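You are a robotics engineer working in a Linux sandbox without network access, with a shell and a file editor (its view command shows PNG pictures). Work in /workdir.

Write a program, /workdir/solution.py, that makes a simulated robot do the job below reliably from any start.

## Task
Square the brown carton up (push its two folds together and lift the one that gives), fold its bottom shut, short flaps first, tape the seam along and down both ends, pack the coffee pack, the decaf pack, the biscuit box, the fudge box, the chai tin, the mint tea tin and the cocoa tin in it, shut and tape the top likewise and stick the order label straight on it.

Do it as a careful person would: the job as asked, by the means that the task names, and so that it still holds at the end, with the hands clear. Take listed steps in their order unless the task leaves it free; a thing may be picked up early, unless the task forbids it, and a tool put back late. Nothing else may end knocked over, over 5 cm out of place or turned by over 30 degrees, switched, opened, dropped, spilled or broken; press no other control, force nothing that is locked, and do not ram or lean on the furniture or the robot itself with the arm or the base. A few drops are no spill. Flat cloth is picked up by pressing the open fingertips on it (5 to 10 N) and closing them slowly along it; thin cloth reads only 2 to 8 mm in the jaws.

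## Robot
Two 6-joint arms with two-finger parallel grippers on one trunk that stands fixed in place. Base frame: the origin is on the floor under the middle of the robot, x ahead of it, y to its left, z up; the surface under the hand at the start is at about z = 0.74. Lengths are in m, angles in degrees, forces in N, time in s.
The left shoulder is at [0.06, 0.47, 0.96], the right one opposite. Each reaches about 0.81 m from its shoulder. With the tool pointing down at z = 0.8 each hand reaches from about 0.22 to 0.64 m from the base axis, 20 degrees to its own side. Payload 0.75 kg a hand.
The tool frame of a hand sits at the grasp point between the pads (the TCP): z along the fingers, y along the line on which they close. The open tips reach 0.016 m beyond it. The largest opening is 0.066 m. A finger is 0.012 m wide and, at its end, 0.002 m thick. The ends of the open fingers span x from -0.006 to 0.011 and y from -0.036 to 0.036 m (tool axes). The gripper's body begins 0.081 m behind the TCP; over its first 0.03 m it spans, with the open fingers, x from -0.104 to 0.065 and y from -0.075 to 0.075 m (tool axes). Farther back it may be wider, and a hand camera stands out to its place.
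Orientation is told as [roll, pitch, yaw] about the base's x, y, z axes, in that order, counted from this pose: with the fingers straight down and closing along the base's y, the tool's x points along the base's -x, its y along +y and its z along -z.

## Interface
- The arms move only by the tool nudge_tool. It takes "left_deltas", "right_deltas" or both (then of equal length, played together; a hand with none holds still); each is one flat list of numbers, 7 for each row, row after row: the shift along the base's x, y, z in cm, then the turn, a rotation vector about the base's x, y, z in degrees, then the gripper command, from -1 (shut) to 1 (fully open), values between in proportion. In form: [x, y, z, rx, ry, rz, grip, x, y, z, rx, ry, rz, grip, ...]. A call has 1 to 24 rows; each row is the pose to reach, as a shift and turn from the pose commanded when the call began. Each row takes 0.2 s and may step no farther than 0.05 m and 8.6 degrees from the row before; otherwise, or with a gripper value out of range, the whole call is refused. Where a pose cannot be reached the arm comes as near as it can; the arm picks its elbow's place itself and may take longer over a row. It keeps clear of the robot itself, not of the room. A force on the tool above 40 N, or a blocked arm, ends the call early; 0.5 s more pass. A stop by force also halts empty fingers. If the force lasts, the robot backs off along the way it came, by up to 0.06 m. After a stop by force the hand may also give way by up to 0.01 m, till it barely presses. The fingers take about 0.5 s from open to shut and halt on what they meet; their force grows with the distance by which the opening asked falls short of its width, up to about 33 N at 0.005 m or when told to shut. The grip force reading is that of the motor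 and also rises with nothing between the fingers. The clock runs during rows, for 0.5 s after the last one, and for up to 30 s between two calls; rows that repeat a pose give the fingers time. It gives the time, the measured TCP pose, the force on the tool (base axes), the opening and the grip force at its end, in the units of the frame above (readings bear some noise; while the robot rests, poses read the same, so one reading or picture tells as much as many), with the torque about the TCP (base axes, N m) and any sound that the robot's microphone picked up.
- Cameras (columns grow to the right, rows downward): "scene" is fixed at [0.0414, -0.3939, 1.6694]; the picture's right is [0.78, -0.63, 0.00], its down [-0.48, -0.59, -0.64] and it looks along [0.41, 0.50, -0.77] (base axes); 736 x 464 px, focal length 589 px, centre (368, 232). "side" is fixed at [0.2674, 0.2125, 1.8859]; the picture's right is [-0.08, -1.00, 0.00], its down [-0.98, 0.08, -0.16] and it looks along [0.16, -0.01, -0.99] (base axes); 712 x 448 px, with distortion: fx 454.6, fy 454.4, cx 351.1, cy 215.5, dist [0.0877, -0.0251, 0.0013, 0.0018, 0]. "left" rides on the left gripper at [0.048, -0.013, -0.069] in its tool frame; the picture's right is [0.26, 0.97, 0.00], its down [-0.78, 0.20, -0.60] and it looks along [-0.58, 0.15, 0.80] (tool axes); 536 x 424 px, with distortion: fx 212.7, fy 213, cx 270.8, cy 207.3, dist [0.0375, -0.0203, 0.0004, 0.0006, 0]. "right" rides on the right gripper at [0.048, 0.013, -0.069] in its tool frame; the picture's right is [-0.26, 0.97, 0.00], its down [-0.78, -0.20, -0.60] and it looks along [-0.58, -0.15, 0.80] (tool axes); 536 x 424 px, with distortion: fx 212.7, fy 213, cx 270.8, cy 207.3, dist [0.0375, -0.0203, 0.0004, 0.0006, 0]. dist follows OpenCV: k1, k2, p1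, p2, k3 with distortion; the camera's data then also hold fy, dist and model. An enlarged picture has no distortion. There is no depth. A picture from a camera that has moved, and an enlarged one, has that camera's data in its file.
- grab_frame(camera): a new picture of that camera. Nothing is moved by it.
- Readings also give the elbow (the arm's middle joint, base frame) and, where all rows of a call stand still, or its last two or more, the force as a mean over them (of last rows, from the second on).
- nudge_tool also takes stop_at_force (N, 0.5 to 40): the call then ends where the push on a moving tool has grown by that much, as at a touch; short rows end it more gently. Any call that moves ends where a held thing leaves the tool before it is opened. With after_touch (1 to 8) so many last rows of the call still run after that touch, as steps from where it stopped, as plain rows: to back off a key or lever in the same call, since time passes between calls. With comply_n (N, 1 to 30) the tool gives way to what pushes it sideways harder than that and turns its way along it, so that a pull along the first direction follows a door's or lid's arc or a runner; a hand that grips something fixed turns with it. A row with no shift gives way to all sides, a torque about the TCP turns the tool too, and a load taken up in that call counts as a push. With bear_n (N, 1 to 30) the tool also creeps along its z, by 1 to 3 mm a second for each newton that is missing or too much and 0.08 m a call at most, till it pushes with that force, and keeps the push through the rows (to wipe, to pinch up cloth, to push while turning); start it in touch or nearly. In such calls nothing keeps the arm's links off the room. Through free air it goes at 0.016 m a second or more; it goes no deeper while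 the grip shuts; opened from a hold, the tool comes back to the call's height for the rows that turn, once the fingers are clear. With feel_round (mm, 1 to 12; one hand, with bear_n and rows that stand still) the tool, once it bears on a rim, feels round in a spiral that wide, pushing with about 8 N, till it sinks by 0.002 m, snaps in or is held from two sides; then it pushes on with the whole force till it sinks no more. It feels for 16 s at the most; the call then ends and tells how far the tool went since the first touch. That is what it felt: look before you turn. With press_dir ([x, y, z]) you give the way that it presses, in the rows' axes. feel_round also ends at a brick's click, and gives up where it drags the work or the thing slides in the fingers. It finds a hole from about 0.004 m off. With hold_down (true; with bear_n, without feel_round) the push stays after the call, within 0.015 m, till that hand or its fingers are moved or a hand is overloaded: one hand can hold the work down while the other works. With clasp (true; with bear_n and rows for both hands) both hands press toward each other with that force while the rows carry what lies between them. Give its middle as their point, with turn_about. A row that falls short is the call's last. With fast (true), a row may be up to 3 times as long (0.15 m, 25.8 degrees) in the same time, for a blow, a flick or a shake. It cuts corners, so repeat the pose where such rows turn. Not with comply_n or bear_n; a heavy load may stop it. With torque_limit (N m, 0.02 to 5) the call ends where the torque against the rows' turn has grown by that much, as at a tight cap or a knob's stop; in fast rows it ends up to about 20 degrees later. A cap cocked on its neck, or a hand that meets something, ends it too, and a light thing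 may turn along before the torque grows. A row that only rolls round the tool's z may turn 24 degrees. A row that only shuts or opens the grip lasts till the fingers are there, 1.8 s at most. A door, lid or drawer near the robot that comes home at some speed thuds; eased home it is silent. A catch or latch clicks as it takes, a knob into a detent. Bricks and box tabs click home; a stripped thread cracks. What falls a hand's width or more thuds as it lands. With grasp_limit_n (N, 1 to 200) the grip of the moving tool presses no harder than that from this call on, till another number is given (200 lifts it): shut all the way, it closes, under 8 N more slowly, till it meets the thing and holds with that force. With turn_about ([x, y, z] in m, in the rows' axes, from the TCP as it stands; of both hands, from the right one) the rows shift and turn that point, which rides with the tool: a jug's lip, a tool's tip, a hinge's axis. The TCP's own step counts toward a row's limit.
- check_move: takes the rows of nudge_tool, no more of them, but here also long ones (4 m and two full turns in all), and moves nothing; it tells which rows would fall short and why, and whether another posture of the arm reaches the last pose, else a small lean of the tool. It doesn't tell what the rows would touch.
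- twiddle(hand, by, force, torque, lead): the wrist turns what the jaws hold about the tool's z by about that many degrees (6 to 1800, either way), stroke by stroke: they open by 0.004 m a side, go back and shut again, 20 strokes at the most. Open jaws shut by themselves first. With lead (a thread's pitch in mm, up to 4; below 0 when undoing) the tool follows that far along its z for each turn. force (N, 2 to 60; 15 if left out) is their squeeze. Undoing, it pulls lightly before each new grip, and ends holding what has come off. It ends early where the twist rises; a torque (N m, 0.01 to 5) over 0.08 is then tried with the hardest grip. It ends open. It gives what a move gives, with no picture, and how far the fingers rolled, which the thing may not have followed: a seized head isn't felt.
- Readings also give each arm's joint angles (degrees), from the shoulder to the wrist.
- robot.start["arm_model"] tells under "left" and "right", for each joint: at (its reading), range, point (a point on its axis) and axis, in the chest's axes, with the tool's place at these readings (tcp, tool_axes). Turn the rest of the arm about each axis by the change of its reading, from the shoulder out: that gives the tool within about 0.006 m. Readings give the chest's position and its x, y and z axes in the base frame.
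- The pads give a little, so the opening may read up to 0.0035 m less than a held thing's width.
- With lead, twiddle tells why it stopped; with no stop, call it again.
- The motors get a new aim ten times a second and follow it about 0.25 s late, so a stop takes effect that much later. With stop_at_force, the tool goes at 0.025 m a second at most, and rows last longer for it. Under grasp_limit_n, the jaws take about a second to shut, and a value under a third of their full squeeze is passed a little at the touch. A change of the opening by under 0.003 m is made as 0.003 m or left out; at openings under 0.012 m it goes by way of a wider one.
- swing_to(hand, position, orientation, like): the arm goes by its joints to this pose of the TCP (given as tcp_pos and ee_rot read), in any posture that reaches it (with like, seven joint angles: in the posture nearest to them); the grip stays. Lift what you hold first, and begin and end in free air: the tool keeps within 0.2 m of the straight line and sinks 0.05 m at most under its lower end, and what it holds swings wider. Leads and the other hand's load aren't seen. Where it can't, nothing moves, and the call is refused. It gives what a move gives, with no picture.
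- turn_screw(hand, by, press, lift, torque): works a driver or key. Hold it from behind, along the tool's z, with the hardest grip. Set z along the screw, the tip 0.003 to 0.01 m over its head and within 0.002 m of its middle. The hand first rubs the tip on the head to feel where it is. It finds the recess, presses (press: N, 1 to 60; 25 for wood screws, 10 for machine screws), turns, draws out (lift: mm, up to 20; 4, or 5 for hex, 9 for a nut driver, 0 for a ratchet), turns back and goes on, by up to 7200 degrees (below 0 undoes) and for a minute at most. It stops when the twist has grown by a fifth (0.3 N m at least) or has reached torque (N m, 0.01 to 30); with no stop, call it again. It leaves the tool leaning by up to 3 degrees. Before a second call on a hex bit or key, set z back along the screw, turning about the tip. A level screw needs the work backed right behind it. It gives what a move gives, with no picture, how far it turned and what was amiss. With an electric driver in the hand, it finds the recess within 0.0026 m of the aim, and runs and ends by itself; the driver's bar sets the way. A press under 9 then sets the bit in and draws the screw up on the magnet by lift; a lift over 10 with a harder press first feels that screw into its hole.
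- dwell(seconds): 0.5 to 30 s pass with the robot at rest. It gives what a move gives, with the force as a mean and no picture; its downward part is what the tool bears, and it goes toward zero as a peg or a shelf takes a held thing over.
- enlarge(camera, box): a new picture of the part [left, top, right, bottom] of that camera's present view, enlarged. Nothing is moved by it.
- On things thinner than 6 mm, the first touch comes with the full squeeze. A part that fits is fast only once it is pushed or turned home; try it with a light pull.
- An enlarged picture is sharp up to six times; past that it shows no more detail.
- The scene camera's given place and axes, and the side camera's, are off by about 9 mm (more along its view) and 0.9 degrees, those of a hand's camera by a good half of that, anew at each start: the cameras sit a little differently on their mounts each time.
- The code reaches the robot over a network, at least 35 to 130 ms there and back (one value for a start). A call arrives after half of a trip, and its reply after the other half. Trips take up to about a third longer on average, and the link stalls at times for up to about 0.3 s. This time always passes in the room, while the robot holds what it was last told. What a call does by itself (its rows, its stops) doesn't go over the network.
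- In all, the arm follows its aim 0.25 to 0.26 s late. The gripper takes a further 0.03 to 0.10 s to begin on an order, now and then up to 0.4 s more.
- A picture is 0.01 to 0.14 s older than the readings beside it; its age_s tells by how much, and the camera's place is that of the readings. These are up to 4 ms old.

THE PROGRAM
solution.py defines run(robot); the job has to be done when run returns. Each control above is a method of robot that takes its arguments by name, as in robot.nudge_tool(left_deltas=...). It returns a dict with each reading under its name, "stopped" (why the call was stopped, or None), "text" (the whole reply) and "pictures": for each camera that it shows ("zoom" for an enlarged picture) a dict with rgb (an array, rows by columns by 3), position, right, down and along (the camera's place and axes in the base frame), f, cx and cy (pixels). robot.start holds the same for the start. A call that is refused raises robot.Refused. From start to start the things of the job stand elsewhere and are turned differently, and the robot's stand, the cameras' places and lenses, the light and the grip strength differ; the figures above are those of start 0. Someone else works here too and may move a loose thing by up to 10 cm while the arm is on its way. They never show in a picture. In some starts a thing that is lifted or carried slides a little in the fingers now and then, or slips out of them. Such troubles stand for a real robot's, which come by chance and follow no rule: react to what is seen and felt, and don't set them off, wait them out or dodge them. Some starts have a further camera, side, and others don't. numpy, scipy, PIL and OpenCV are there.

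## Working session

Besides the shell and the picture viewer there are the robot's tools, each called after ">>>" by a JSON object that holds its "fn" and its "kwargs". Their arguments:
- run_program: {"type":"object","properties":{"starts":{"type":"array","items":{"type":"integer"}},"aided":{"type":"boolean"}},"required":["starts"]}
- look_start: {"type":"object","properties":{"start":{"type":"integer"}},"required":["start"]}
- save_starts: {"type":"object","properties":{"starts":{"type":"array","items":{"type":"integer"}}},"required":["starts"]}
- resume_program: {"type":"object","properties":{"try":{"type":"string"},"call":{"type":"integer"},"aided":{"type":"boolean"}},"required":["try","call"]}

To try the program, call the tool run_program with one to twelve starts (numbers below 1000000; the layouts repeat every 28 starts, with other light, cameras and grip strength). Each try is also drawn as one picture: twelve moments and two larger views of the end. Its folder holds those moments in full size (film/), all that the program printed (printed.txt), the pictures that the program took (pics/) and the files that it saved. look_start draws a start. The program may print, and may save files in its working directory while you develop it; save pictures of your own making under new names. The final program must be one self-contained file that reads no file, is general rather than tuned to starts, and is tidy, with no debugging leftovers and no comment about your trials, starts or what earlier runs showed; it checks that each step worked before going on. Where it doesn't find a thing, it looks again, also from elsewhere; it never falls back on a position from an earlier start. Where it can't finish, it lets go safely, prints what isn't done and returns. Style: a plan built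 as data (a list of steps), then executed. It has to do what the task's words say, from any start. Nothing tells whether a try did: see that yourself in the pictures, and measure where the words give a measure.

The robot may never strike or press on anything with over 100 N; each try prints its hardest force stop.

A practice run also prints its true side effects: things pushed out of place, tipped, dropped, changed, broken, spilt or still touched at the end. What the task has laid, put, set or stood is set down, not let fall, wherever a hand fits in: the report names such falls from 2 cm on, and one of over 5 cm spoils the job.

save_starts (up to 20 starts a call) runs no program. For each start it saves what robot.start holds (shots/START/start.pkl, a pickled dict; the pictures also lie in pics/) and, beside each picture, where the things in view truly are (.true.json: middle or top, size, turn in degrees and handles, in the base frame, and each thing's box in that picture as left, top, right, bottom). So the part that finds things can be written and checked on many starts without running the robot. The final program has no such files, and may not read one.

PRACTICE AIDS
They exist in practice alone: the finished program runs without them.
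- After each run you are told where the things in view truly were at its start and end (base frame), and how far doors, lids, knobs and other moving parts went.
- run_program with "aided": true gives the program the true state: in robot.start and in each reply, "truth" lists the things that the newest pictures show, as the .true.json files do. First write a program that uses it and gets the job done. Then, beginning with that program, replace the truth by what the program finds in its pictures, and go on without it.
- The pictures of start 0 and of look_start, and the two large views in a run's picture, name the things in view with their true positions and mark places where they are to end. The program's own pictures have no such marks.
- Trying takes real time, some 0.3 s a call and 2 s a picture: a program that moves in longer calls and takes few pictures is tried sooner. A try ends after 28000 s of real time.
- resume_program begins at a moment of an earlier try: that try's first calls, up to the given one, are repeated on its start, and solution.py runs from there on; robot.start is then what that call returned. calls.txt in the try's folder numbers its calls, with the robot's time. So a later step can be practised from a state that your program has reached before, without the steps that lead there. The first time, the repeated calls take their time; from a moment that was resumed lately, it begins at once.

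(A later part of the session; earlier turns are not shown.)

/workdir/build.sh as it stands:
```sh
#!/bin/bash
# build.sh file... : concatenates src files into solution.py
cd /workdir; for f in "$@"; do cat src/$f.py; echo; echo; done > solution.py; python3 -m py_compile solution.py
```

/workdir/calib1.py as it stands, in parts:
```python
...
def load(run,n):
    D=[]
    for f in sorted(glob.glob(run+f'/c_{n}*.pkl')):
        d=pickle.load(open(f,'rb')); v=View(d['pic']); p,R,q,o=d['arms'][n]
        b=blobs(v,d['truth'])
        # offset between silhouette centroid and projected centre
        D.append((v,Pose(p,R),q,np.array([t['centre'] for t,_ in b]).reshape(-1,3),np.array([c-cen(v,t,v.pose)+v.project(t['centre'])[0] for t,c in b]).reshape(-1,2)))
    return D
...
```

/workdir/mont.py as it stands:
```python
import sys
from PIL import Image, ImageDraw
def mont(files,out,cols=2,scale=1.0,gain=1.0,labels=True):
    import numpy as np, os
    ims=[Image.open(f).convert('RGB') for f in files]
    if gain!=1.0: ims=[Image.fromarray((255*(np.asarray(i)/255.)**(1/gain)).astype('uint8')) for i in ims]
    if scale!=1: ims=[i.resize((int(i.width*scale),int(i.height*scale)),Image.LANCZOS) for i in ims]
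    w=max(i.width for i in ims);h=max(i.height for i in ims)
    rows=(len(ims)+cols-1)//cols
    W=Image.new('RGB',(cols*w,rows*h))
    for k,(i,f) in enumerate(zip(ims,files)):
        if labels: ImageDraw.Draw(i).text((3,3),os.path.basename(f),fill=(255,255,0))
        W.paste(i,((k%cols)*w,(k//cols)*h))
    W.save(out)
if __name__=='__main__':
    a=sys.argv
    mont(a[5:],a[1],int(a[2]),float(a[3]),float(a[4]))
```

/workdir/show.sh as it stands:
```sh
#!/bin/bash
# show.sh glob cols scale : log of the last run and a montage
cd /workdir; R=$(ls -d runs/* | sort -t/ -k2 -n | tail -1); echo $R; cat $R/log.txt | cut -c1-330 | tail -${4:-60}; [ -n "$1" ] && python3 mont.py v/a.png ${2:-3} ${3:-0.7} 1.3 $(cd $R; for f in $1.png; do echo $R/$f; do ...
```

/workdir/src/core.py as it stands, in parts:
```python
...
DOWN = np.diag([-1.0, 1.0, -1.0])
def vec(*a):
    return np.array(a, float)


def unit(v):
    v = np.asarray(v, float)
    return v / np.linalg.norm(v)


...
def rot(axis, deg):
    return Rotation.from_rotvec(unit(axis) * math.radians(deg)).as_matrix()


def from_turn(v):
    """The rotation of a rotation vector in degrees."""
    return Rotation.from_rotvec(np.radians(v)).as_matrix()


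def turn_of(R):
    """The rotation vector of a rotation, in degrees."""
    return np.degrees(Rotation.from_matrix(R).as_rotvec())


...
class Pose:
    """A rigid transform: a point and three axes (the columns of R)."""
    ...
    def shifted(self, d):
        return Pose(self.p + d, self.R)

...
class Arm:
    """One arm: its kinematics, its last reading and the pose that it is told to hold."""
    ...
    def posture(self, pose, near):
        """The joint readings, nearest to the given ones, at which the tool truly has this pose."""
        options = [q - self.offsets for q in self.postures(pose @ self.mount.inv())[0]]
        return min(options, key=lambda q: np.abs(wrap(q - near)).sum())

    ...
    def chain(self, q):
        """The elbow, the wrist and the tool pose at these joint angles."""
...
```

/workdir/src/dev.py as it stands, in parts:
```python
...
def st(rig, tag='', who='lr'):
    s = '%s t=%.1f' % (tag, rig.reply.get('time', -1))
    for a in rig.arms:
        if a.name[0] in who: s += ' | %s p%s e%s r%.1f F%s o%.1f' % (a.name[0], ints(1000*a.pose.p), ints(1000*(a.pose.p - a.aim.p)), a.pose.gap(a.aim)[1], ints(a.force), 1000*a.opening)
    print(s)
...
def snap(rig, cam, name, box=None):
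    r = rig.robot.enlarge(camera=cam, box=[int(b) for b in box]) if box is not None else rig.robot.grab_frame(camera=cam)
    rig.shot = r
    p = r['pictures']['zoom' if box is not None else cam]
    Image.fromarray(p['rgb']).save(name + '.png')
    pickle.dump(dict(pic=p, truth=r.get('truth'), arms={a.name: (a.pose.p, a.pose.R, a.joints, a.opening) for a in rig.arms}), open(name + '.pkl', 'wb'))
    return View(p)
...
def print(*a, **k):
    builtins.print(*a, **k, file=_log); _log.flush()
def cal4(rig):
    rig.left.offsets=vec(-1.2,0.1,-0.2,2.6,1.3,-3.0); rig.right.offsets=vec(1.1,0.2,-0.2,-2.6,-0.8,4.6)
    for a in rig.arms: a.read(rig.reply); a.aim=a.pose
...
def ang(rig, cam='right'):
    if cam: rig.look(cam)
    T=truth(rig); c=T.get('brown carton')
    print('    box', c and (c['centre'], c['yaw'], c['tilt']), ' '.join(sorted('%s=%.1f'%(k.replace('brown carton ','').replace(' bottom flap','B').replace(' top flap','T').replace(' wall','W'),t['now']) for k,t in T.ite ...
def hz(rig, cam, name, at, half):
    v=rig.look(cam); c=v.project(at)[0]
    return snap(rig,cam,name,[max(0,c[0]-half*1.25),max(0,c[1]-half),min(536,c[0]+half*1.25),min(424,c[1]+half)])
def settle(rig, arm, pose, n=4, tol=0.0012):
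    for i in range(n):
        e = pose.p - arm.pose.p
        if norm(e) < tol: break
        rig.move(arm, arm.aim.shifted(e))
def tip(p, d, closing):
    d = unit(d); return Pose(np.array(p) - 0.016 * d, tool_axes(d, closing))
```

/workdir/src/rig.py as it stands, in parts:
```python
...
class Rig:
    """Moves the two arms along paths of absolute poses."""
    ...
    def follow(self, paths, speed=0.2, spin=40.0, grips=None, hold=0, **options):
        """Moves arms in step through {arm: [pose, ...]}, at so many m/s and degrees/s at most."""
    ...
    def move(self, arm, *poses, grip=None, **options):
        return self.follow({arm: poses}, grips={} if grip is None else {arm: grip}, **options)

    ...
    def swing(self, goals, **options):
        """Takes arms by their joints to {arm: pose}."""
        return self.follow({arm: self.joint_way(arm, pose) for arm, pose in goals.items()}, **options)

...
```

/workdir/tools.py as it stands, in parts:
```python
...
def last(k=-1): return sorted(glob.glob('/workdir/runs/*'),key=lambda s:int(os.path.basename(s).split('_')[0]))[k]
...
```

>>> {"fn": "run_program", "kwargs": {"starts": [4], "aided": true}}

```text
start 4: the program ran to its end; ended at 13 s after 65 calls; force stops 0; side effects: none; picture: runs/017_start4/film.png
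truly, at the start (base frame, m): brown carton middle [0.4, -0.085, 0.742], turned -90.0 degrees; coffee pack middle [0.304, 0.172, 0.757], turned -114.0 degrees; brown carton inside top [0.355, -0.085, 0.828], turned -90.0 degrees; decaf pack middle [0.42, 0.333, 0.757], turned 74.0 degrees; biscuit box middle [0.461, 0.151, 0.755], turned 24.0 degrees; fudge box middle [0.603, -0.041, 0.754], turned -148.0 degrees; chai tin middle [0.575, 0.096, 0.758], turned 164.0 degrees; mint tea tin middle [0.5, 0.245, 0.758], turned 106.0 degrees; cocoa tin middle [0.618, 0.211, 0.758], turned 14.0 degrees; order label middle [0.645, -0.47, 0.815], turned -90.0 degrees; brown carton left bottom flap middle [0.31, -0.05, 0.749], turned to 0.0 degrees (shut 90.0, open 0.0); brown carton front bottom flap middle [0.306, -0.085, 0.742], turned to 0.0 degrees (shut 90.0, open 0.0); brown carton left wall middle [0.4, -0.05, 0.749], turned to 2.0 degrees (shut 90.0, open 0.0); brown carton back bottom flap middle [0.306, -0.255, 0.752], turned to 0.0 degrees (shut 90.0, open 0.0); brown carton back wall middle [0.4, -0.255, 0.752], turned to 178.0 degrees (shut 90.0, open 0.0); brown carton left top flap middle [0.49, -0.05, 0.749], turned to 0.0 degrees (shut 90.0, open 0.0)
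truly, at the end (base frame, m): brown carton middle [0.4, -0.085, 0.742], turned -90.0 degrees; coffee pack middle [0.304, 0.172, 0.757], turned -114.0 degrees; brown carton inside top [0.355, -0.085, 0.828], turned -90.0 degrees; decaf pack middle [0.42, 0.333, 0.757], turned 74.0 degrees; biscuit box middle [0.461, 0.151, 0.755], turned 24.0 degrees; fudge box middle [0.603, -0.041, 0.754], turned -148.0 degrees; chai tin middle [0.575, 0.096, 0.758], turned 164.0 degrees; mint tea tin middle [0.5, 0.245, 0.758], turned 106.0 degrees; cocoa tin middle [0.618, 0.211, 0.758], turned 14.0 degrees; order label middle [0.645, -0.47, 0.815], turned -90.0 degrees; brown carton left wall middle [0.4, -0.05, 0.749], turned to 2.0 degrees (shut 90.0, open 0.0); brown carton left top flap middle [0.49, -0.05, 0.749], turned to 0.0 degrees (shut 90.0, open 0.0); brown carton left bottom flap middle [0.31, -0.05, 0.749], turned to 0.0 degrees (shut 90.0, open 0.0); brown carton front top flap middle [0.494, -0.085, 0.742], turned to 0.0 degrees (shut 90.0, open 0.0); red tape gun middle [0.414, -0.526, 0.769], turned 10.0 degrees; brown carton front bottom flap middle [0.306, -0.085, 0.742], turned to 0.0 degrees (shut 90.0, open 0.0)
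truly, parts that move: brown carton left bottom flap turns from 90 (shut) to 0 (open) degrees: 0 at the start, 0 to 0 on the way, 0 at the end; brown carton front bottom flap turns from 90 (shut) to 0 (open) degrees: 0 at the start, 0 to 0 on the way, 0 at the end; brown carton left wall turns from 90 (shut) to 0 (open) degrees: 2 at the start, 2 to 2 on the way, 2 at the end; brown carton back bottom flap turns from 90 (shut) to 0 (open) degrees: 0 at the start, 0 to 0 on the way, 0 at the end; brown carton back wall turns from 90 (shut) to 0 (open) degrees: 178 at the start, 178 to 178 on the way, 178 at the end; brown carton left top flap turns from 90 (shut) to 0 (open) degrees: 0 at the start, 0 to 0 on the way, 0 at the end; brown carton front top flap turns from 90 (shut) to 0 (open) degrees: 0 at the start, 0 to 0 on the way, 0 at the end
```

```bash
cd /workdir; ./show.sh
```

```text
runs/017_start4
left hand would fall short: row 1, 2, 3, 4, 5, 6, 21, 22, 23, 24 (row 1: joint 2 at its end (1 is at the shoulder); short by 0.043 m and 0.0 degrees; no clear posture reaches the last pose from here; it does with the tool turned by [0.0, 15.0, 0.0] degrees about the base axes)
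-0.05 v Y ['0.42?', '0.42?', '0.42?', '0.42?']
-0.05 v -Y ['0.42?', '0.42?', '0.42?', '0.42?']
-0.05 v X ['0.42?', '0.42?', '0.42?', '0.42?']
-0.05 24 X ['0.44?', '0.44?', '0.44?', '0.44?']
-0.05 45 X ['0.29b', '0.29b', 'ok', 'ok']
-0.05 45 -Y ['0.46?', '0.46?', '0.46?', '0.46?']
-0.05 80 X ['0.50?', '0.50?', '0.28b', 'ok']
-0.05 80 -Y ['0.50?', '0.50?', '0.50?', '0.50?']
0.15 v Y ['0.22b', 'ok', 'ok', 'ok']
0.15 v -Y ['0.19b', 'ok', 'ok', 'ok']
0.15 v X ['0.19b', '0.19b', 'ok', 'ok']
0.15 24 X ['0.27b', 'ok', 'ok', 'ok']
0.15 45 X ['0.29b', '0.29b', 'ok', 'ok']
0.15 45 -Y ['0.32b', '0.33b', 'ok', 'ok']
0.15 80 X ['0.39b', '0.38b', '0.28b', 'ok']
0.15 80 -Y ['0.39b', '0.38b', '0.31b', '0.31b']
```

```bash
cd /workdir; cat > src/exp.py <<'EOF'
def run(robot):
    rig = Rig(robot); L, R = rig.arms; cal4(rig)
    dl=vec(math.tan(math.radians(6)),-math.tan(math.radians(22)),-1)
    PL=tip(vec(0.250,-0.10,0.7455),dl,Y)
    dr=vec(0,math.sin(math.radians(18)),-math.cos(math.radians(18)))
    PR=tip(vec(0.395,-0.387,0.741),dr,Y)
    rig.swing({L:PL.shifted(0.1*Z),R:PR.shifted(0.12*Z)},grips={R:-1,L:-1})
    rig.follow({L:[PL.shifted(0.01*Z)],R:[PR.shifted(0.01*Z)]}); st(rig)
    settle(rig,L,PL); st(rig); hz(rig,'left','a0',L.pose@vec(0,0,0.016),60)
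    PL=PL.shifted(0.016*X); rig.move(L,L.aim.shifted(0.016*X),speed=0.03); st(rig); settle(rig,L,PL); st(rig); hz(rig,'left','a1',L.pose@vec(0,0,0.016),60)
    rig.follow({L:[L.aim.shifted(-0.012*Z)],R:[PR.shifted(-0.004*Z)]},speed=0.05); st(rig); hz(rig,'left','a2',L.pose@vec(0,0,0.016),60); ang(rig,None)
    rig.follow({R:[R.aim.shifted(0.026*Y)]},speed=0.05); st(rig); ang(rig)
    B=[200,130,620,464]
    P0=R.aim
    for i,th in enumerate((10,20,30)):
        rig.move(R,P0.shifted(0.17*vec(0,1-math.cos(math.radians(th)),math.sin(math.radians(th)))),speed=0.05); st(rig); snap(rig,'scene',f'a{i+3}',B); ang(rig)
EOF
./build.sh core rig dev exp
```

```text
(no output)
```

>>> {"fn": "run_program", "kwargs": {"starts": [4], "aided": true}}

```text
start 4: the program ran to its end; ended at 21 s after 27 calls; force stops 1, the hardest at 48 N; side effects: tp carton front bottom is still touched; picture: runs/018_start4/film.png
truly, at the start (base frame, m): brown carton middle [0.4, -0.085, 0.742], turned -90.0 degrees; coffee pack middle [0.304, 0.172, 0.757], turned -114.0 degrees; brown carton inside top [0.355, -0.085, 0.828], turned -90.0 degrees; decaf pack middle [0.42, 0.333, 0.757], turned 74.0 degrees; biscuit box middle [0.461, 0.151, 0.755], turned 24.0 degrees; fudge box middle [0.603, -0.041, 0.754], turned -148.0 degrees; chai tin middle [0.575, 0.096, 0.758], turned 164.0 degrees; mint tea tin middle [0.5, 0.245, 0.758], turned 106.0 degrees; cocoa tin middle [0.618, 0.211, 0.758], turned 14.0 degrees; order label middle [0.645, -0.47, 0.815], turned -90.0 degrees; brown carton left bottom flap middle [0.31, -0.05, 0.749], turned to 0.0 degrees (shut 90.0, open 0.0); brown carton front bottom flap middle [0.306, -0.085, 0.742], turned to 0.0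 degrees (shut 90.0, open 0.0); brown carton left wall middle [0.4, -0.05, 0.749], turned to 2.0 degrees (shut 90.0, open 0.0); brown carton back bottom flap middle [0.306, -0.255, 0.752], turned to 0.0 degrees (shut 90.0, open 0.0); brown carton back wall middle [0.4, -0.255, 0.752], turned to 178.0 degrees (shut 90.0, open 0.0); brown carton left top flap middle [0.49, -0.05, 0.749], turned to 0.0 degrees (shut 90.0, open 0.0)
truly, at the end (base frame, m): coffee pack middle [0.304, 0.172, 0.757], turned -114.0 degrees; brown carton inside top [0.357, -0.087, 0.829], turned -90.0 degrees; decaf pack middle [0.42, 0.333, 0.757], turned 74.0 degrees; biscuit box middle [0.461, 0.151, 0.755], turned 24.0 degrees; fudge box middle [0.603, -0.041, 0.754], turned -148.0 degrees; chai tin middle [0.575, 0.096, 0.758], turned 164.0 degrees; mint tea tin middle [0.5, 0.245, 0.758], turned 106.0 degrees; cocoa tin middle [0.618, 0.211, 0.758], turned 14.0 degrees; order label middle [0.645, -0.47, 0.815], turned -90.0 degrees; brown carton front bottom flap middle [0.307, -0.087, 0.742], turned to -0.0 degrees (shut 90.0, open 0.0); brown carton left bottom flap middle [0.311, -0.052, 0.748], turned to 0.3 degrees (shut 90.0, open 0.0); brown carton right wall middle [0.402, -0.292, 0.745], turned to 2.0 degrees (shut 90.0, open 0.0); brown carton right bottom flap middle [0.312, -0.292, 0.745], turned to -0.0 degrees (shut 90.0, open 0.0); brown carton back wall middle [0.402, -0.257, 0.752], turned to 178.0 degrees (shut 90.0, open 0.0); brown carton left wall middle [0.401, -0.052, 0.749], turned to 2.0 degrees (shut 90.0, open 0.0); brown carton back bottom flap middle [0.308, -0.257, 0.752], turned to 0.0 degrees (shut 90.0, open 0.0)
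truly, parts that move: brown carton left bottom flap turns from 90 (shut) to 0 (open) degrees: 0 at the start, 0 to 0.4 on the way, 0.3 at the end; brown carton front bottom flap turns from 90 (shut) to 0 (open) degrees: 0 at the start, 0 to 0 on the way, -0 at the end; brown carton left wall turns from 90 (shut) to 0 (open) degrees: 2 at the start, 2 to 2 on the way, 2 at the end; brown carton back bottom flap turns from 90 (shut) to 0 (open) degrees: 0 at the start, 0 to 0 on the way, 0 at the end; brown carton back wall turns from 90 (shut) to 0 (open) degrees: 178 at the start, 178 to 178 on the way, 178 at the end; brown carton left top flap turns from 90 (shut) to 0 (open) degrees: 0 at the start, 0 to 0 on the way, 0 at the end; brown carton right wall turns from 90 (shut) to 0 (open) degrees: 2 at the start, 2 to 2 on the way, 2 at the end; brown carton right bottom flap turns from 90 (shut) to 0 (open) degrees: -0 at the start, -0 to -0 on the way, -0 at the end
```

```bash
cd /workdir; ./show.sh 'a?' 3 0.7
```

```text
runs/018_start4
 t=5.7 | l p(248,-89,773) e(0,5,3) r0.8 F(0,0,2) o0.0 | r p(393,-393,775) e(-2,-1,9) r1.0 F(2,0,2) o0.0
  >> t=6.5 left hand out of reach, approached as far as the arm can: row 1 (row 1: the arm would meet the robot's body; short by 0.011 m and 0.0 degrees)
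  >> t=7.4 left hand out of reach, approached as far as the arm can: row 1 (row 1: the arm would meet the robot's body; short by 0.009 m and 0.0 degrees)
  >> t=8.2 left hand out of reach, approached as far as the arm can: row 1 (row 1: the arm would meet the robot's body; short by 0.01 m and 0.0 degrees)
  >> t=9.0 left hand out of reach, approached as far as the arm can: row 1 (row 1: the arm would meet the robot's body; short by 0.009 m and 0.0 degrees)
 t=9.0 | l p(247,-88,766) e(0,0,0) r0.0 F(-1,4,3) o0.0 | r p(393,-393,774) e(0,0,0) r0.0 F(0,0,2) o0.0
 t=10.9 | l p(262,-88,766) e(-2,-1,0) r0.1 F(-4,8,2) o0.0 | r p(392,-394,774) e(0,0,0) r0.1 F(1,-1,2) o0.0
 t=12.5 | l p(265,-94,760) e(-2,0,-1) r0.3 F(-3,9,2) o0.0 | r p(392,-394,773) e(-1,0,0) r0.1 F(0,-1,2) o0.0
 t=14.2 | l p(265,-96,753) e(-2,-2,4) r0.3 F(-4,7,7) o0.0 | r p(391,-393,755) e(-4,-1,3) r0.7 F(-12,-4,21) o0.0
    box None backW=178.0 frontB=-0.0 leftB=0.4 leftW=2.0 rightB=-0.0 rightW=2.0
  >> t=15.9 stopped in row 3 (right hand): the force on the tool passed its limit at 48 N (the readings are from after the stop); the commanded pose is now the measured one
 t=15.9 | l p(264,-96,753) e(0,0,0) r0.0 F(0,1,1) o0.0 | r p(393,-392,757) e(0,0,0) r0.0 F(2,-1,2) o0.0
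    box None backW=178.0 frontB=-0.0 leftB=0.4 rightB=-0.0 rightT=-0.0 rightW=2.0
 t=17.3 | l p(264,-96,753) e(0,0,0) r0.0 F(-1,1,0) o0.0 | r p(390,-392,780) e(-3,-3,-6) r1.1 F(3,0,-5) o0.0
    box None backW=178.0 frontB=-0.0 leftB=0.3 leftW=2.0 rightB=-0.0 rightW=2.0
 t=19.0 | l p(264,-96,753) e(0,0,0) r0.0 F(0,1,0) o0.0 | r p(387,-385,807) e(-6,-3,-8) r1.5 F(0,-1,-5) o0.0
    box None backW=178.0 frontB=-0.0 leftB=0.3 leftW=2.0 rightB=-0.0 rightW=2.0
 t=20.7 | l p(264,-96,753) e(0,0,0) r0.0 F(-1,0,0) o0.0 | r p(387,-372,832) e(-6,-3,-10) r1.6 F(-1,0,-5) o0.0
    box None backB=0.0 backW=178.0 frontB=-0.0 leftB=0.3 leftW=2.0 rightB=-0.0 rightW=2.0
```

View /workdir/v/a.png

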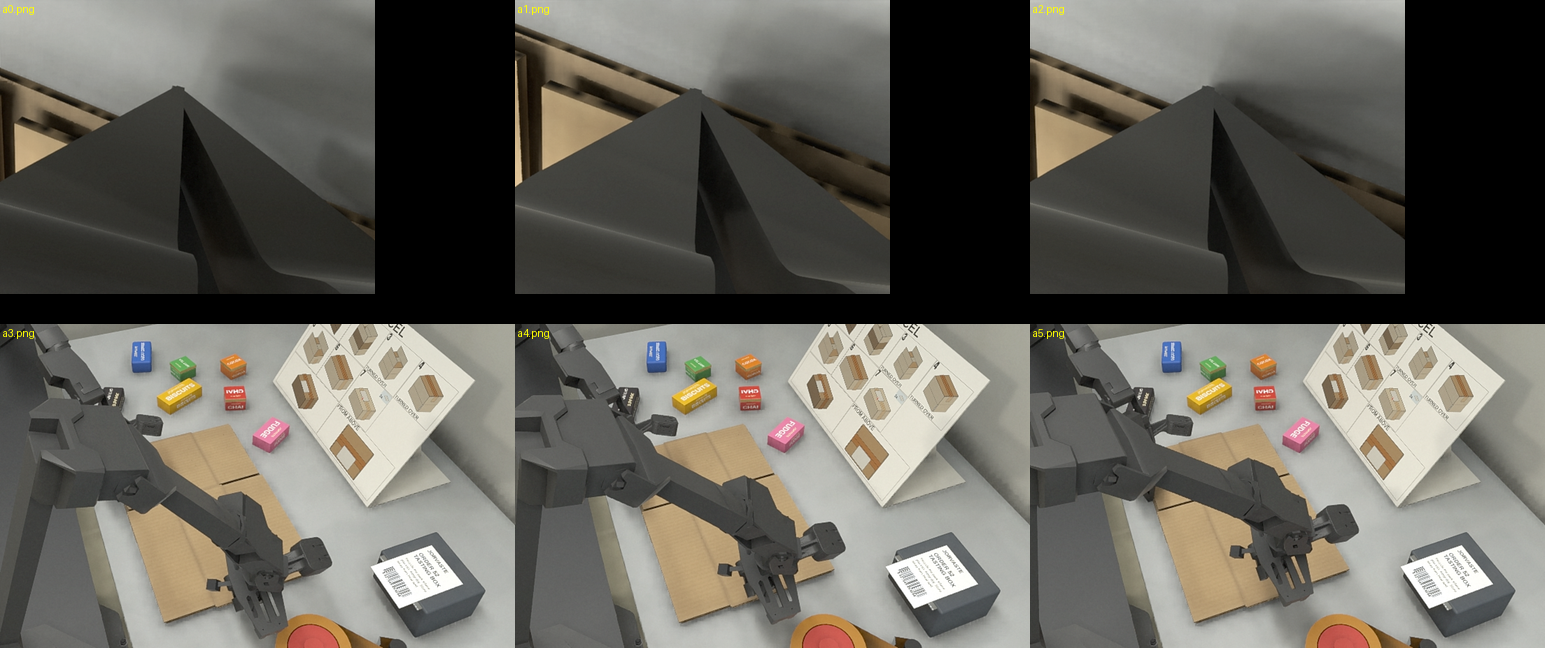

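```bash
cd /workdir; cat > src/exp.py <<'EOF'
def run(robot):
    rig = Rig(robot); L, R = rig.arms
    rng=np.random.default_rng(1); D=[]
    for i in range(9):
        goals={a:Pose(vec(rng.uniform(.3,.52),a.side*rng.uniform(0.17,.4),rng.uniform(.9,.98)),rot(Z,rng.uniform(-60,60))@rot(X,-a.side*rng.uniform(-10,50))@rot(Y,rng.uniform(-20,0))@DOWN) for a in rig.arms}
        for k in range(6):
            if k==0: s=rig.swing(goals)
            else:
                sc=(0.03,0.015,0.006,0.02,0.004)[k-1]
                s=rig.follow({a:[Pose(a.aim.p+unit(rng.normal(size=3))*sc,from_turn(rng.normal(size=3)*sc*100)@a.aim.R)] for a in rig.arms},speed=(0.2,0.05)[i%2])
            D.append([bool(s),k]+[(a.posture(a.sent,a.joints),a.posture(a.told,a.joints),a.joints,a.force,a.torque,a.sent.p,a.told.p) for a in rig.arms])
    pickle.dump(D,open('fr.pkl','wb'))
EOF
./build.sh core rig dev exp
```

```text
(no output)
```

>>> {"fn": "run_program", "kwargs": {"starts": [4,2], "aided": true}}

```text
start 4: the program ran to its end; ended at 72 s after 54 calls; force stops 0; side effects: none; picture: runs/019_start4/film.png
truly, at the start (base frame, m): brown carton middle [0.4, -0.085, 0.742], turned -90.0 degrees; coffee pack middle [0.304, 0.172, 0.757], turned -114.0 degrees; brown carton inside top [0.355, -0.085, 0.828], turned -90.0 degrees; decaf pack middle [0.42, 0.333, 0.757], turned 74.0 degrees; biscuit box middle [0.461, 0.151, 0.755], turned 24.0 degrees; fudge box middle [0.603, -0.041, 0.754], turned -148.0 degrees; chai tin middle [0.575, 0.096, 0.758], turned 164.0 degrees; mint tea tin middle [0.5, 0.245, 0.758], turned 106.0 degrees; cocoa tin middle [0.618, 0.211, 0.758], turned 14.0 degrees; order label middle [0.645, -0.47, 0.815], turned -90.0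 degrees; brown carton left bottom flap middle [0.31, -0.05, 0.749], turned to 0.0 degrees (shut 90.0, open 0.0); brown carton front bottom flap middle [0.306, -0.085, 0.742], turned to 0.0 degrees (shut 90.0, open 0.0); brown carton left wall middle [0.4, -0.05, 0.749], turned to 2.0 degrees (shut 90.0, open 0.0); brown carton back bottom flap middle [0.306, -0.255, 0.752], turned to 0.0 degrees (shut 90.0, open 0.0); brown carton back wall middle [0.4, -0.255, 0.752], turned to 178.0 degrees (shut 90.0, open 0.0); brown carton left top flap middle [0.49, -0.05, 0.749], turned to 0.0 degrees (shut 90.0, open 0.0)
truly, at the end (base frame, m): brown carton middle [0.4, -0.085, 0.742], turned -90.0 degrees; coffee pack middle [0.304, 0.172, 0.757], turned -114.0 degrees; brown carton inside top [0.355, -0.085, 0.828], turned -90.0 degrees; decaf pack middle [0.42, 0.333, 0.757], turned 74.0 degrees; biscuit box middle [0.461, 0.151, 0.755], turned 24.0 degrees; fudge box middle [0.603, -0.041, 0.754], turned -148.0 degrees; chai tin middle [0.575, 0.096, 0.758], turned 164.0 degrees; mint tea tin middle [0.5, 0.245, 0.758], turned 106.0 degrees; cocoa tin middle [0.618, 0.211, 0.758], turned 14.0 degrees; order label middle [0.645, -0.47, 0.815], turned -90.0 degrees; brown carton back top flap middle [0.494, -0.255, 0.752], turned to 0.0 degrees (shut 90.0, open 0.0); brown carton right top flap middle [0.49, -0.29, 0.745], turned to -0.0 degrees (shut 90.0, open 0.0); brown carton back wall middle [0.4, -0.255, 0.752], turned to 178.0 degrees (shut 90.0, open 0.0); brown carton right wall middle [0.4, -0.29, 0.745], turned to 2.0 degrees (shut 90.0, open 0.0); brown carton front top flap middle [0.494, -0.085, 0.742], turned to 0.0 degrees (shut 90.0, open 0.0); brown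 carton left top flap middle [0.49, -0.05, 0.749], turned to 0.0 degrees (shut 90.0, open 0.0)
truly, parts that move: brown carton left bottom flap turns from 90 (shut) to 0 (open) degrees: 0 at the start, 0 to 0 on the way, 0 at the end; brown carton front bottom flap turns from 90 (shut) to 0 (open) degrees: 0 at the start, 0 to 0 on the way, 0 at the end; brown carton left wall turns from 90 (shut) to 0 (open) degrees: 2 at the start, 2 to 2 on the way, 2 at the end; brown carton back bottom flap turns from 90 (shut) to 0 (open) degrees: 0 at the start, 0 to 0 on the way, 0 at the end; brown carton back wall turns from 90 (shut) to 0 (open) degrees: 178 at the start, 178 to 178 on the way, 178 at the end; brown carton left top flap turns from 90 (shut) to 0 (open) degrees: 0 at the start, 0 to 0 on the way, 0 at the end; brown carton back top flap turns from 90 (shut) to 0 (open) degrees: 0 at the start, 0 to 0 on the way, 0 at the end; brown carton right top flap turns from 90 (shut) to 0 (open) degrees: -0 at the start, -0 to -0 on the way, -0 at the end

start 2: the program ran to its end; ended at 67 s after 54 calls; force stops 0; side effects: none; picture: runs/019_start2/film.png
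truly, at the start (base frame, m): brown carton middle [0.438, -0.018, 0.742], turned -89.0 degrees; coffee pack middle [0.412, 0.181, 0.757], turned 102.0 degrees; brown carton inside top [0.394, -0.018, 0.828], turned -89.0 degrees; decaf pack middle [0.637, 0.222, 0.757], turned 70.0 degrees; biscuit box middle [0.528, 0.225, 0.755], turned -124.0 degrees; fudge box middle [0.63, 0.378, 0.754], turned -68.0 degrees; chai tin middle [0.314, 0.175, 0.758], turned 170.0 degrees; mint tea tin middle [0.36, 0.369, 0.758], turned 5.0 degrees; cocoa tin middle [0.479, 0.333, 0.758], turned -6.0 degrees; order label middle [0.686, -0.296, 0.815], turned -106.0 degrees; brown carton left bottom flap middle [0.348, 0.017, 0.749], turned to 0.0 degrees (shut 90.0, open 0.0); brown carton front bottom flap middle [0.344, -0.019, 0.742], turned to 0.0 degrees (shut 90.0, open 0.0); brown carton left wall middle [0.438, 0.018, 0.749], turned to 2.0 degrees (shut 90.0, open 0.0); brown carton back bottom flap middle [0.346, -0.188, 0.752], turned to 0.0 degrees (shut 90.0, open 0.0); brown carton back wall middle [0.44, -0.187, 0.752], turned to 178.0 degrees (shut 90.0, open 0.0); brown carton left top flap middle [0.528, 0.019, 0.749], turned to 0.0 degrees (shut 90.0, open 0.0)
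truly, at the end (base frame, m): brown carton middle [0.438, -0.018, 0.742], turned -89.0 degrees; coffee pack middle [0.412, 0.181, 0.757], turned 102.0 degrees; brown carton inside top [0.394, -0.018, 0.828], turned -89.0 degrees; decaf pack middle [0.637, 0.222, 0.757], turned 70.0 degrees; biscuit box middle [0.528, 0.225, 0.755], turned -124.0 degrees; fudge box middle [0.63, 0.378, 0.754], turned -68.0 degrees; chai tin middle [0.314, 0.175, 0.758], turned 170.0 degrees; mint tea tin middle [0.36, 0.369, 0.758], turned 5.0 degrees; cocoa tin middle [0.479, 0.333, 0.758], turned -6.0 degrees; order label middle [0.686, -0.296, 0.815], turned -106.0 degrees; brown carton back top flap middle [0.534, -0.186, 0.752], turned to 0.0 degrees (shut 90.0, open 0.0); brown carton back wall middle [0.44, -0.187, 0.752], turned to 178.0 degrees (shut 90.0, open 0.0); label feeder middle [0.711, -0.304, 0.777], turned -106.0 degrees; red tape gun middle [0.414, -0.426, 0.769], turned 10.0 degrees; brown carton back bottom flap middle [0.346, -0.188, 0.752], turned to 0.0 degrees (shut 90.0, open 0.0); brown carton front top flap middle [0.532, -0.016, 0.742], turned to 0.0 degrees (shut 90.0, open 0.0)
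truly, parts that move: brown carton left bottom flap turns from 90 (shut) to 0 (open) degrees: 0 at the start, 0 to 0 on the way, 0 at the end; brown carton front bottom flap turns from 90 (shut) to 0 (open) degrees: 0 at the start, 0 to 0 on the way, 0 at the end; brown carton left wall turns from 90 (shut) to 0 (open) degrees: 2 at the start, 2 to 2 on the way, 2 at the end; brown carton back bottom flap turns from 90 (shut) to 0 (open) degrees: 0 at the start, 0 to 0 on the way, 0 at the end; brown carton back wall turns from 90 (shut) to 0 (open) degrees: 178 at the start, 178 to 178 on the way, 178 at the end; brown carton left top flap turns from 90 (shut) to 0 (open) degrees: 0 at the start, 0 to 0 on the way, 0 at the end; brown carton back top flap turns from 90 (shut) to 0 (open) degrees: 0 at the start, 0 to 0 on the way, 0 at the end; brown carton front top flap turns from 90 (shut) to 0 (open) degrees: 0 at the start, 0 to 0 on the way, 0 at the end
```

```bash
cd /workdir; cat > t2.py <<'EOF'
from tools import *
import matplotlib
matplotlib.use('Agg')
import matplotlib.pyplot as plt
fig,ax=plt.subplots(4,6,figsize=(18,10))
for r,run in enumerate((last(-2),last(-1))):
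    D=pickle.load(open(run+'/fr.pkl','rb'))
    for a in range(2):
        c=np.array([d[2+a][0] for d in D]); m=np.array([d[2+a][1] for d in D]); ok=~np.array([d[0] for d in D]); k=np.array([d[1] for d in D])
        for j in range(6):
            x=(c[1:]-m[:-1])[:,j]; y=(c[1:]-m[1:])[:,j]; s=ok[1:]&(k[1:]>0)
            ax[2*r+a,j].scatter(np.clip(x[s],-5,5),y[s],c=(np.arange(1,len(D))//6)[s]%2,s=12,cmap='bwr'); ax[2*r+a,j].grid()
plt.tight_layout(); plt.savefig('v/a.png',dpi=75)
EOF
python3 t2.py || echo nomatplotlib
```

```text
nomatplotlibTraceback (most recent call last):
  File "/workdir/t2.py", line 2, in <module>
    import matplotlib
ModuleNotFoundError: No module named 'matplotlib'
```

```bash
cd /workdir; cat > t2.py <<'EOF'
from tools import *
W=250
img=np.full((4*W,6*W,3),255,np.uint8)
for r,run in enumerate(sorted(glob.glob('runs/019_*'))):
    D=pickle.load(open(run+'/fr.pkl','rb'))
    for a in range(2):
        c=np.array([d[2+a][0] for d in D]); m=np.array([d[2+a][1] for d in D]); ok=~np.array([d[0] for d in D]); k=np.array([d[1] for d in D])
        for j in range(6):
            x=(c[1:]-m[:-1])[:,j]; y=(c[1:]-m[1:])[:,j]; s=ok[1:]
            o=np.array([j*W+W//2,(2*r+a)*W+W//2])
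            for g in (-1,-.5,0,.5,1): cv2.line(img,(int(o[0]-115),int(o[1]-g*80)),(int(o[0]+115),int(o[1]-g*80)),(200,200,200) if g else (0,0,0))
            cv2.line(img,(int(o[0]),int(o[1]-115)),(int(o[0]),int(o[1]+115)),(0,0,0))
            for xx,yy,cc,kk in zip(np.clip(x[s],-5,5),y[s],((np.arange(1,len(D))//6)%2)[s],k[1:][s]):
                cv2.circle(img,(int(o[0]+xx*22),int(o[1]-yy*80)),2,(0,160,0) if kk==0 else (255,0,0) if cc else (0,0,255),-1)
Image.fromarray(img).save('v/a.png')
EOF
python3 t2.py
```

```text
(no output)
```

View /workdir/v/a.png

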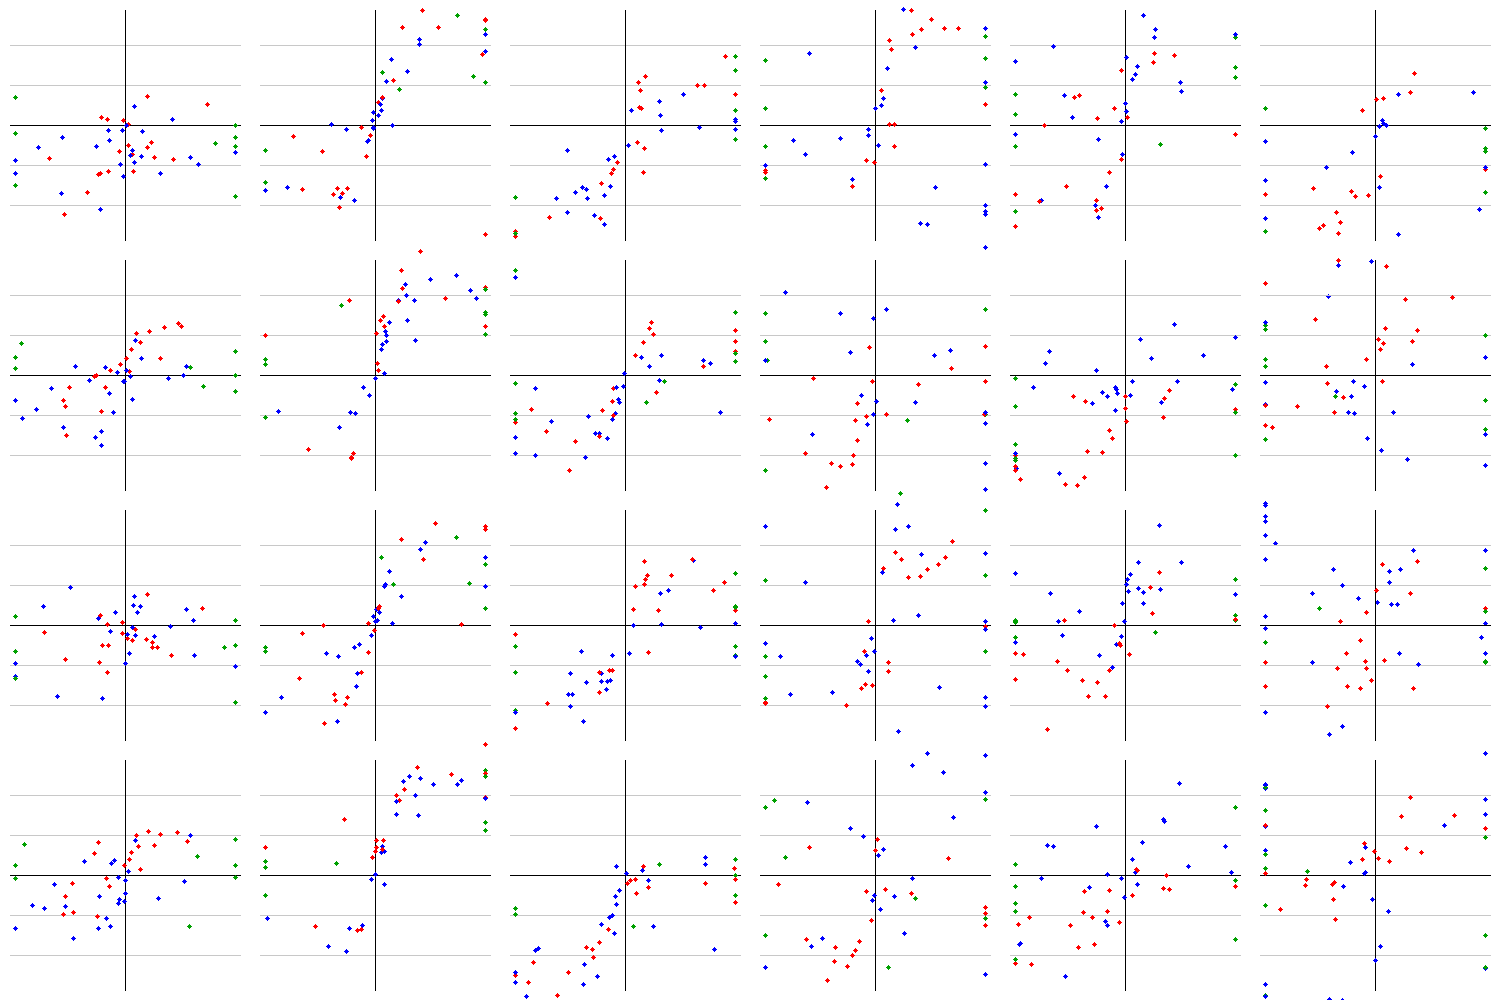

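```bash
cd /workdir; cat > t2.py <<'EOF'
from tools import *
st=pickle.load(open('shots/4/start.pkl','rb'))
for r,run in enumerate(sorted(glob.glob('runs/019_*'))):
    D=pickle.load(open(run+'/fr.pkl','rb'))
    for a,name in enumerate(('left','right')):
        arm=Arm(name,st)
        c=np.array([d[2+a][0] for d in D]); m=np.array([d[2+a][1] for d in D]); ok=~np.array([d[0] for d in D]); k=np.array([d[1] for d in D])
        P=[arm.chain(q)[2] for q in c]; M=[arm.chain(q)[2] for q in m]
        def res(x,full=False):
            out=[]
            for i in range(1,len(D)):
                cmd=arm.posture(Pose(P[i].p+x[:3]/1000,from_turn(x[3:6])@P[i].R),c[i])
                e,w,t=arm.chain(cmd); reach=math.hypot(*(w-arm.shoulder)[:2]); fr=math.hypot(*(w-e)[:2])
                cmd=cmd+vec(0,x[12]*reach/.4,x[13]*fr/.3,0,0,0)
                q=np.clip(m[i-1],cmd-abs(x[6:12]),cmd+abs(x[6:12])); T=arm.chain(q)[2]
                out.append(np.r_[1000*(T.p-M[i].p),3*turn_of(T.R@M[i].R.T)])
            return np.array(out) if full else np.r_[np.array(out).ravel(),x[12:]*1]
        s=least_squares(res,np.r_[np.zeros(6),.3,1,.6,.9,.7,.6,0,0],loss='soft_l1')
        print(run,name,ok.all(),s.x.round(2)); print('   rms',res(s.x,1).std(0).round(2),'raw',res(np.zeros(14),1).std(0).round(2), 'big',res(s.x,1)[k[1:]==0].std(0).round(1))
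EOF
python3 t2.py
```

```text
runs/019_start2 left False [-1.03  0.25  5.61  0.08 -0.66  0.26  0.13  0.61  0.39  0.35 -0.16  0.31  0.93  0.17]
   rms [0.78 1.08 1.5  1.03 0.78 0.93] raw [1.99 1.32 3.59 1.75 1.26 1.08] big [1.1 1.8 0.6 1.2 0.8 0.9]
runs/019_start2 right False [ 2.34  1.3  14.29  0.82 -1.57 -0.22  0.16  0.63  0.36  0.29 -0.16  0.21  1.17  0.95]
   rms [0.87 0.84 1.2  1.12 0.9  0.76] raw [1.52 1.54 4.32 1.47 2.06 0.74] big [1.1 0.8 0.8 1.4 1.2 0.6]
runs/019_start4 left False [-1.05 -0.08  4.6  -0.2  -0.44  0.08  0.11  0.68  0.44  0.33  0.19  0.29  0.83  0.05]
   rms [1.22 1.17 1.75 0.9  0.76 0.76] raw [2.05 1.39 3.79 1.54 1.47 0.94] big [1.7 0.8 1.1 1.1 0.6 0.7]
runs/019_start4 right False [ 1.91  0.64 11.73  0.74 -1.39 -0.23  0.14  0.7   0.46  0.26 -0.24  0.16  0.92  1.12]
   rms [1.09 1.63 1.56 1.05 0.95 0.76] raw [2.15 1.64 4.31 1.47 1.87 0.73] big [0.9 2.6 1.1 1.1 1.  0.6]
```

```bash
cd /workdir; cat > t2.py <<'EOF'
from tools import *
st=pickle.load(open('shots/4/start.pkl','rb'))
def jac(arm,q):
    T=arm.chain(q)[2]; J=np.zeros((6,6))
    for j in range(6):
        d=np.zeros(6); d[j]=.01; U=arm.chain(q+d)[2]; J[:,j]=np.r_[(U.p-T.p)/math.radians(.01),turn_of(U.R@T.R.T)/.01]
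    return J
for r,run in enumerate(sorted(glob.glob('runs/019_*'))):
    D=pickle.load(open(run+'/fr.pkl','rb')); print([i for i,d in enumerate(D) if d[0]])
    for a,name in enumerate(('left','right')):
        arm=Arm(name,st)
        c=np.array([d[2+a][0] for d in D]); m=np.array([d[2+a][1] for d in D]); k=np.array([d[1] for d in D])
        tau=np.array([jac(arm,q).T@np.r_[d[2+a][3],d[2+a][4]] for q,d in zip(m,D)])
        mv=np.sign(np.diff(m,axis=0))*(abs(np.diff(m,axis=0))>.3)
        print(run,name,'tau when +',np.array([np.median(tau[1:,j][mv[:,j]>0]) for j in range(6)]).round(2),'when -',np.array([np.median(tau[1:,j][mv[:,j]<0]) for j in range(6)]).round(2))
        K=[]
        for j in range(6):
            x=(c-m)[:,j].reshape(9,6); y=tau[:,j].reshape(9,6); x=x-x.mean(1,keepdims=True); y=y-y.mean(1,keepdims=True)
            kk=(x*y).sum()/(x*x).sum(); K.append((round(kk,2),round((y-kk*x).std(),2)))
        print('    K Nm/deg',[(float(a),float(b)) for a,b in K])
EOF
python3 t2.py; grep -c . runs/019_start4/log.txt; cat runs/019_start4/log.txt | cut -c1-200
```

```text
[52]
runs/019_start2 left tau when + [ 0.02  0.07 -1.93 -0.06  0.62  0.02] when - [ 0.03  0.05  1.76 -0.05 -0.49 -0.03]
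    K Nm/deg [(-0.17, 0.25), (-0.02, 0.48), (-2.71, 0.71), (0.0, 0.12), (0.67, 0.73), (0.0, 0.04)]
runs/019_start2 right tau when + [ 0.09  0.25 -1.64 -0.01  0.81  0.04] when - [ 0.27  0.26  1.94 -0.01 -0.52 -0.03]
    K Nm/deg [(-0.11, 0.25), (-0.07, 0.49), (-2.83, 0.91), (-0.0, 0.12), (0.74, 0.8), (-0.0, 0.04)]
[52]
runs/019_start4 left tau when + [ 0.1   0.03 -1.58  0.02  0.33  0.02] when - [ 0.06  0.09  1.59  0.01 -0.35 -0.04]
    K Nm/deg [(-0.17, 0.24), (0.1, 0.44), (-2.63, 0.74), (0.01, 0.13), (0.27, 0.72), (0.01, 0.03)]
runs/019_start4 right tau when + [ 0.14  0.17 -2.   -0.05  0.78  0.01] when - [ 0.23  0.07  1.92 -0.08 -0.57 -0.02]
    K Nm/deg [(-0.22, 0.24), (-0.2, 0.52), (-2.12, 1.09), (0.06, 0.09), (0.46, 0.81), (0.01, 0.03)]
1
  >> t=71.0 left hand out of reach, approached as far as the arm can: row 1 (row 1: the arm can't take that pose from this posture; short by 0.007 m and 2.0 degrees)
```

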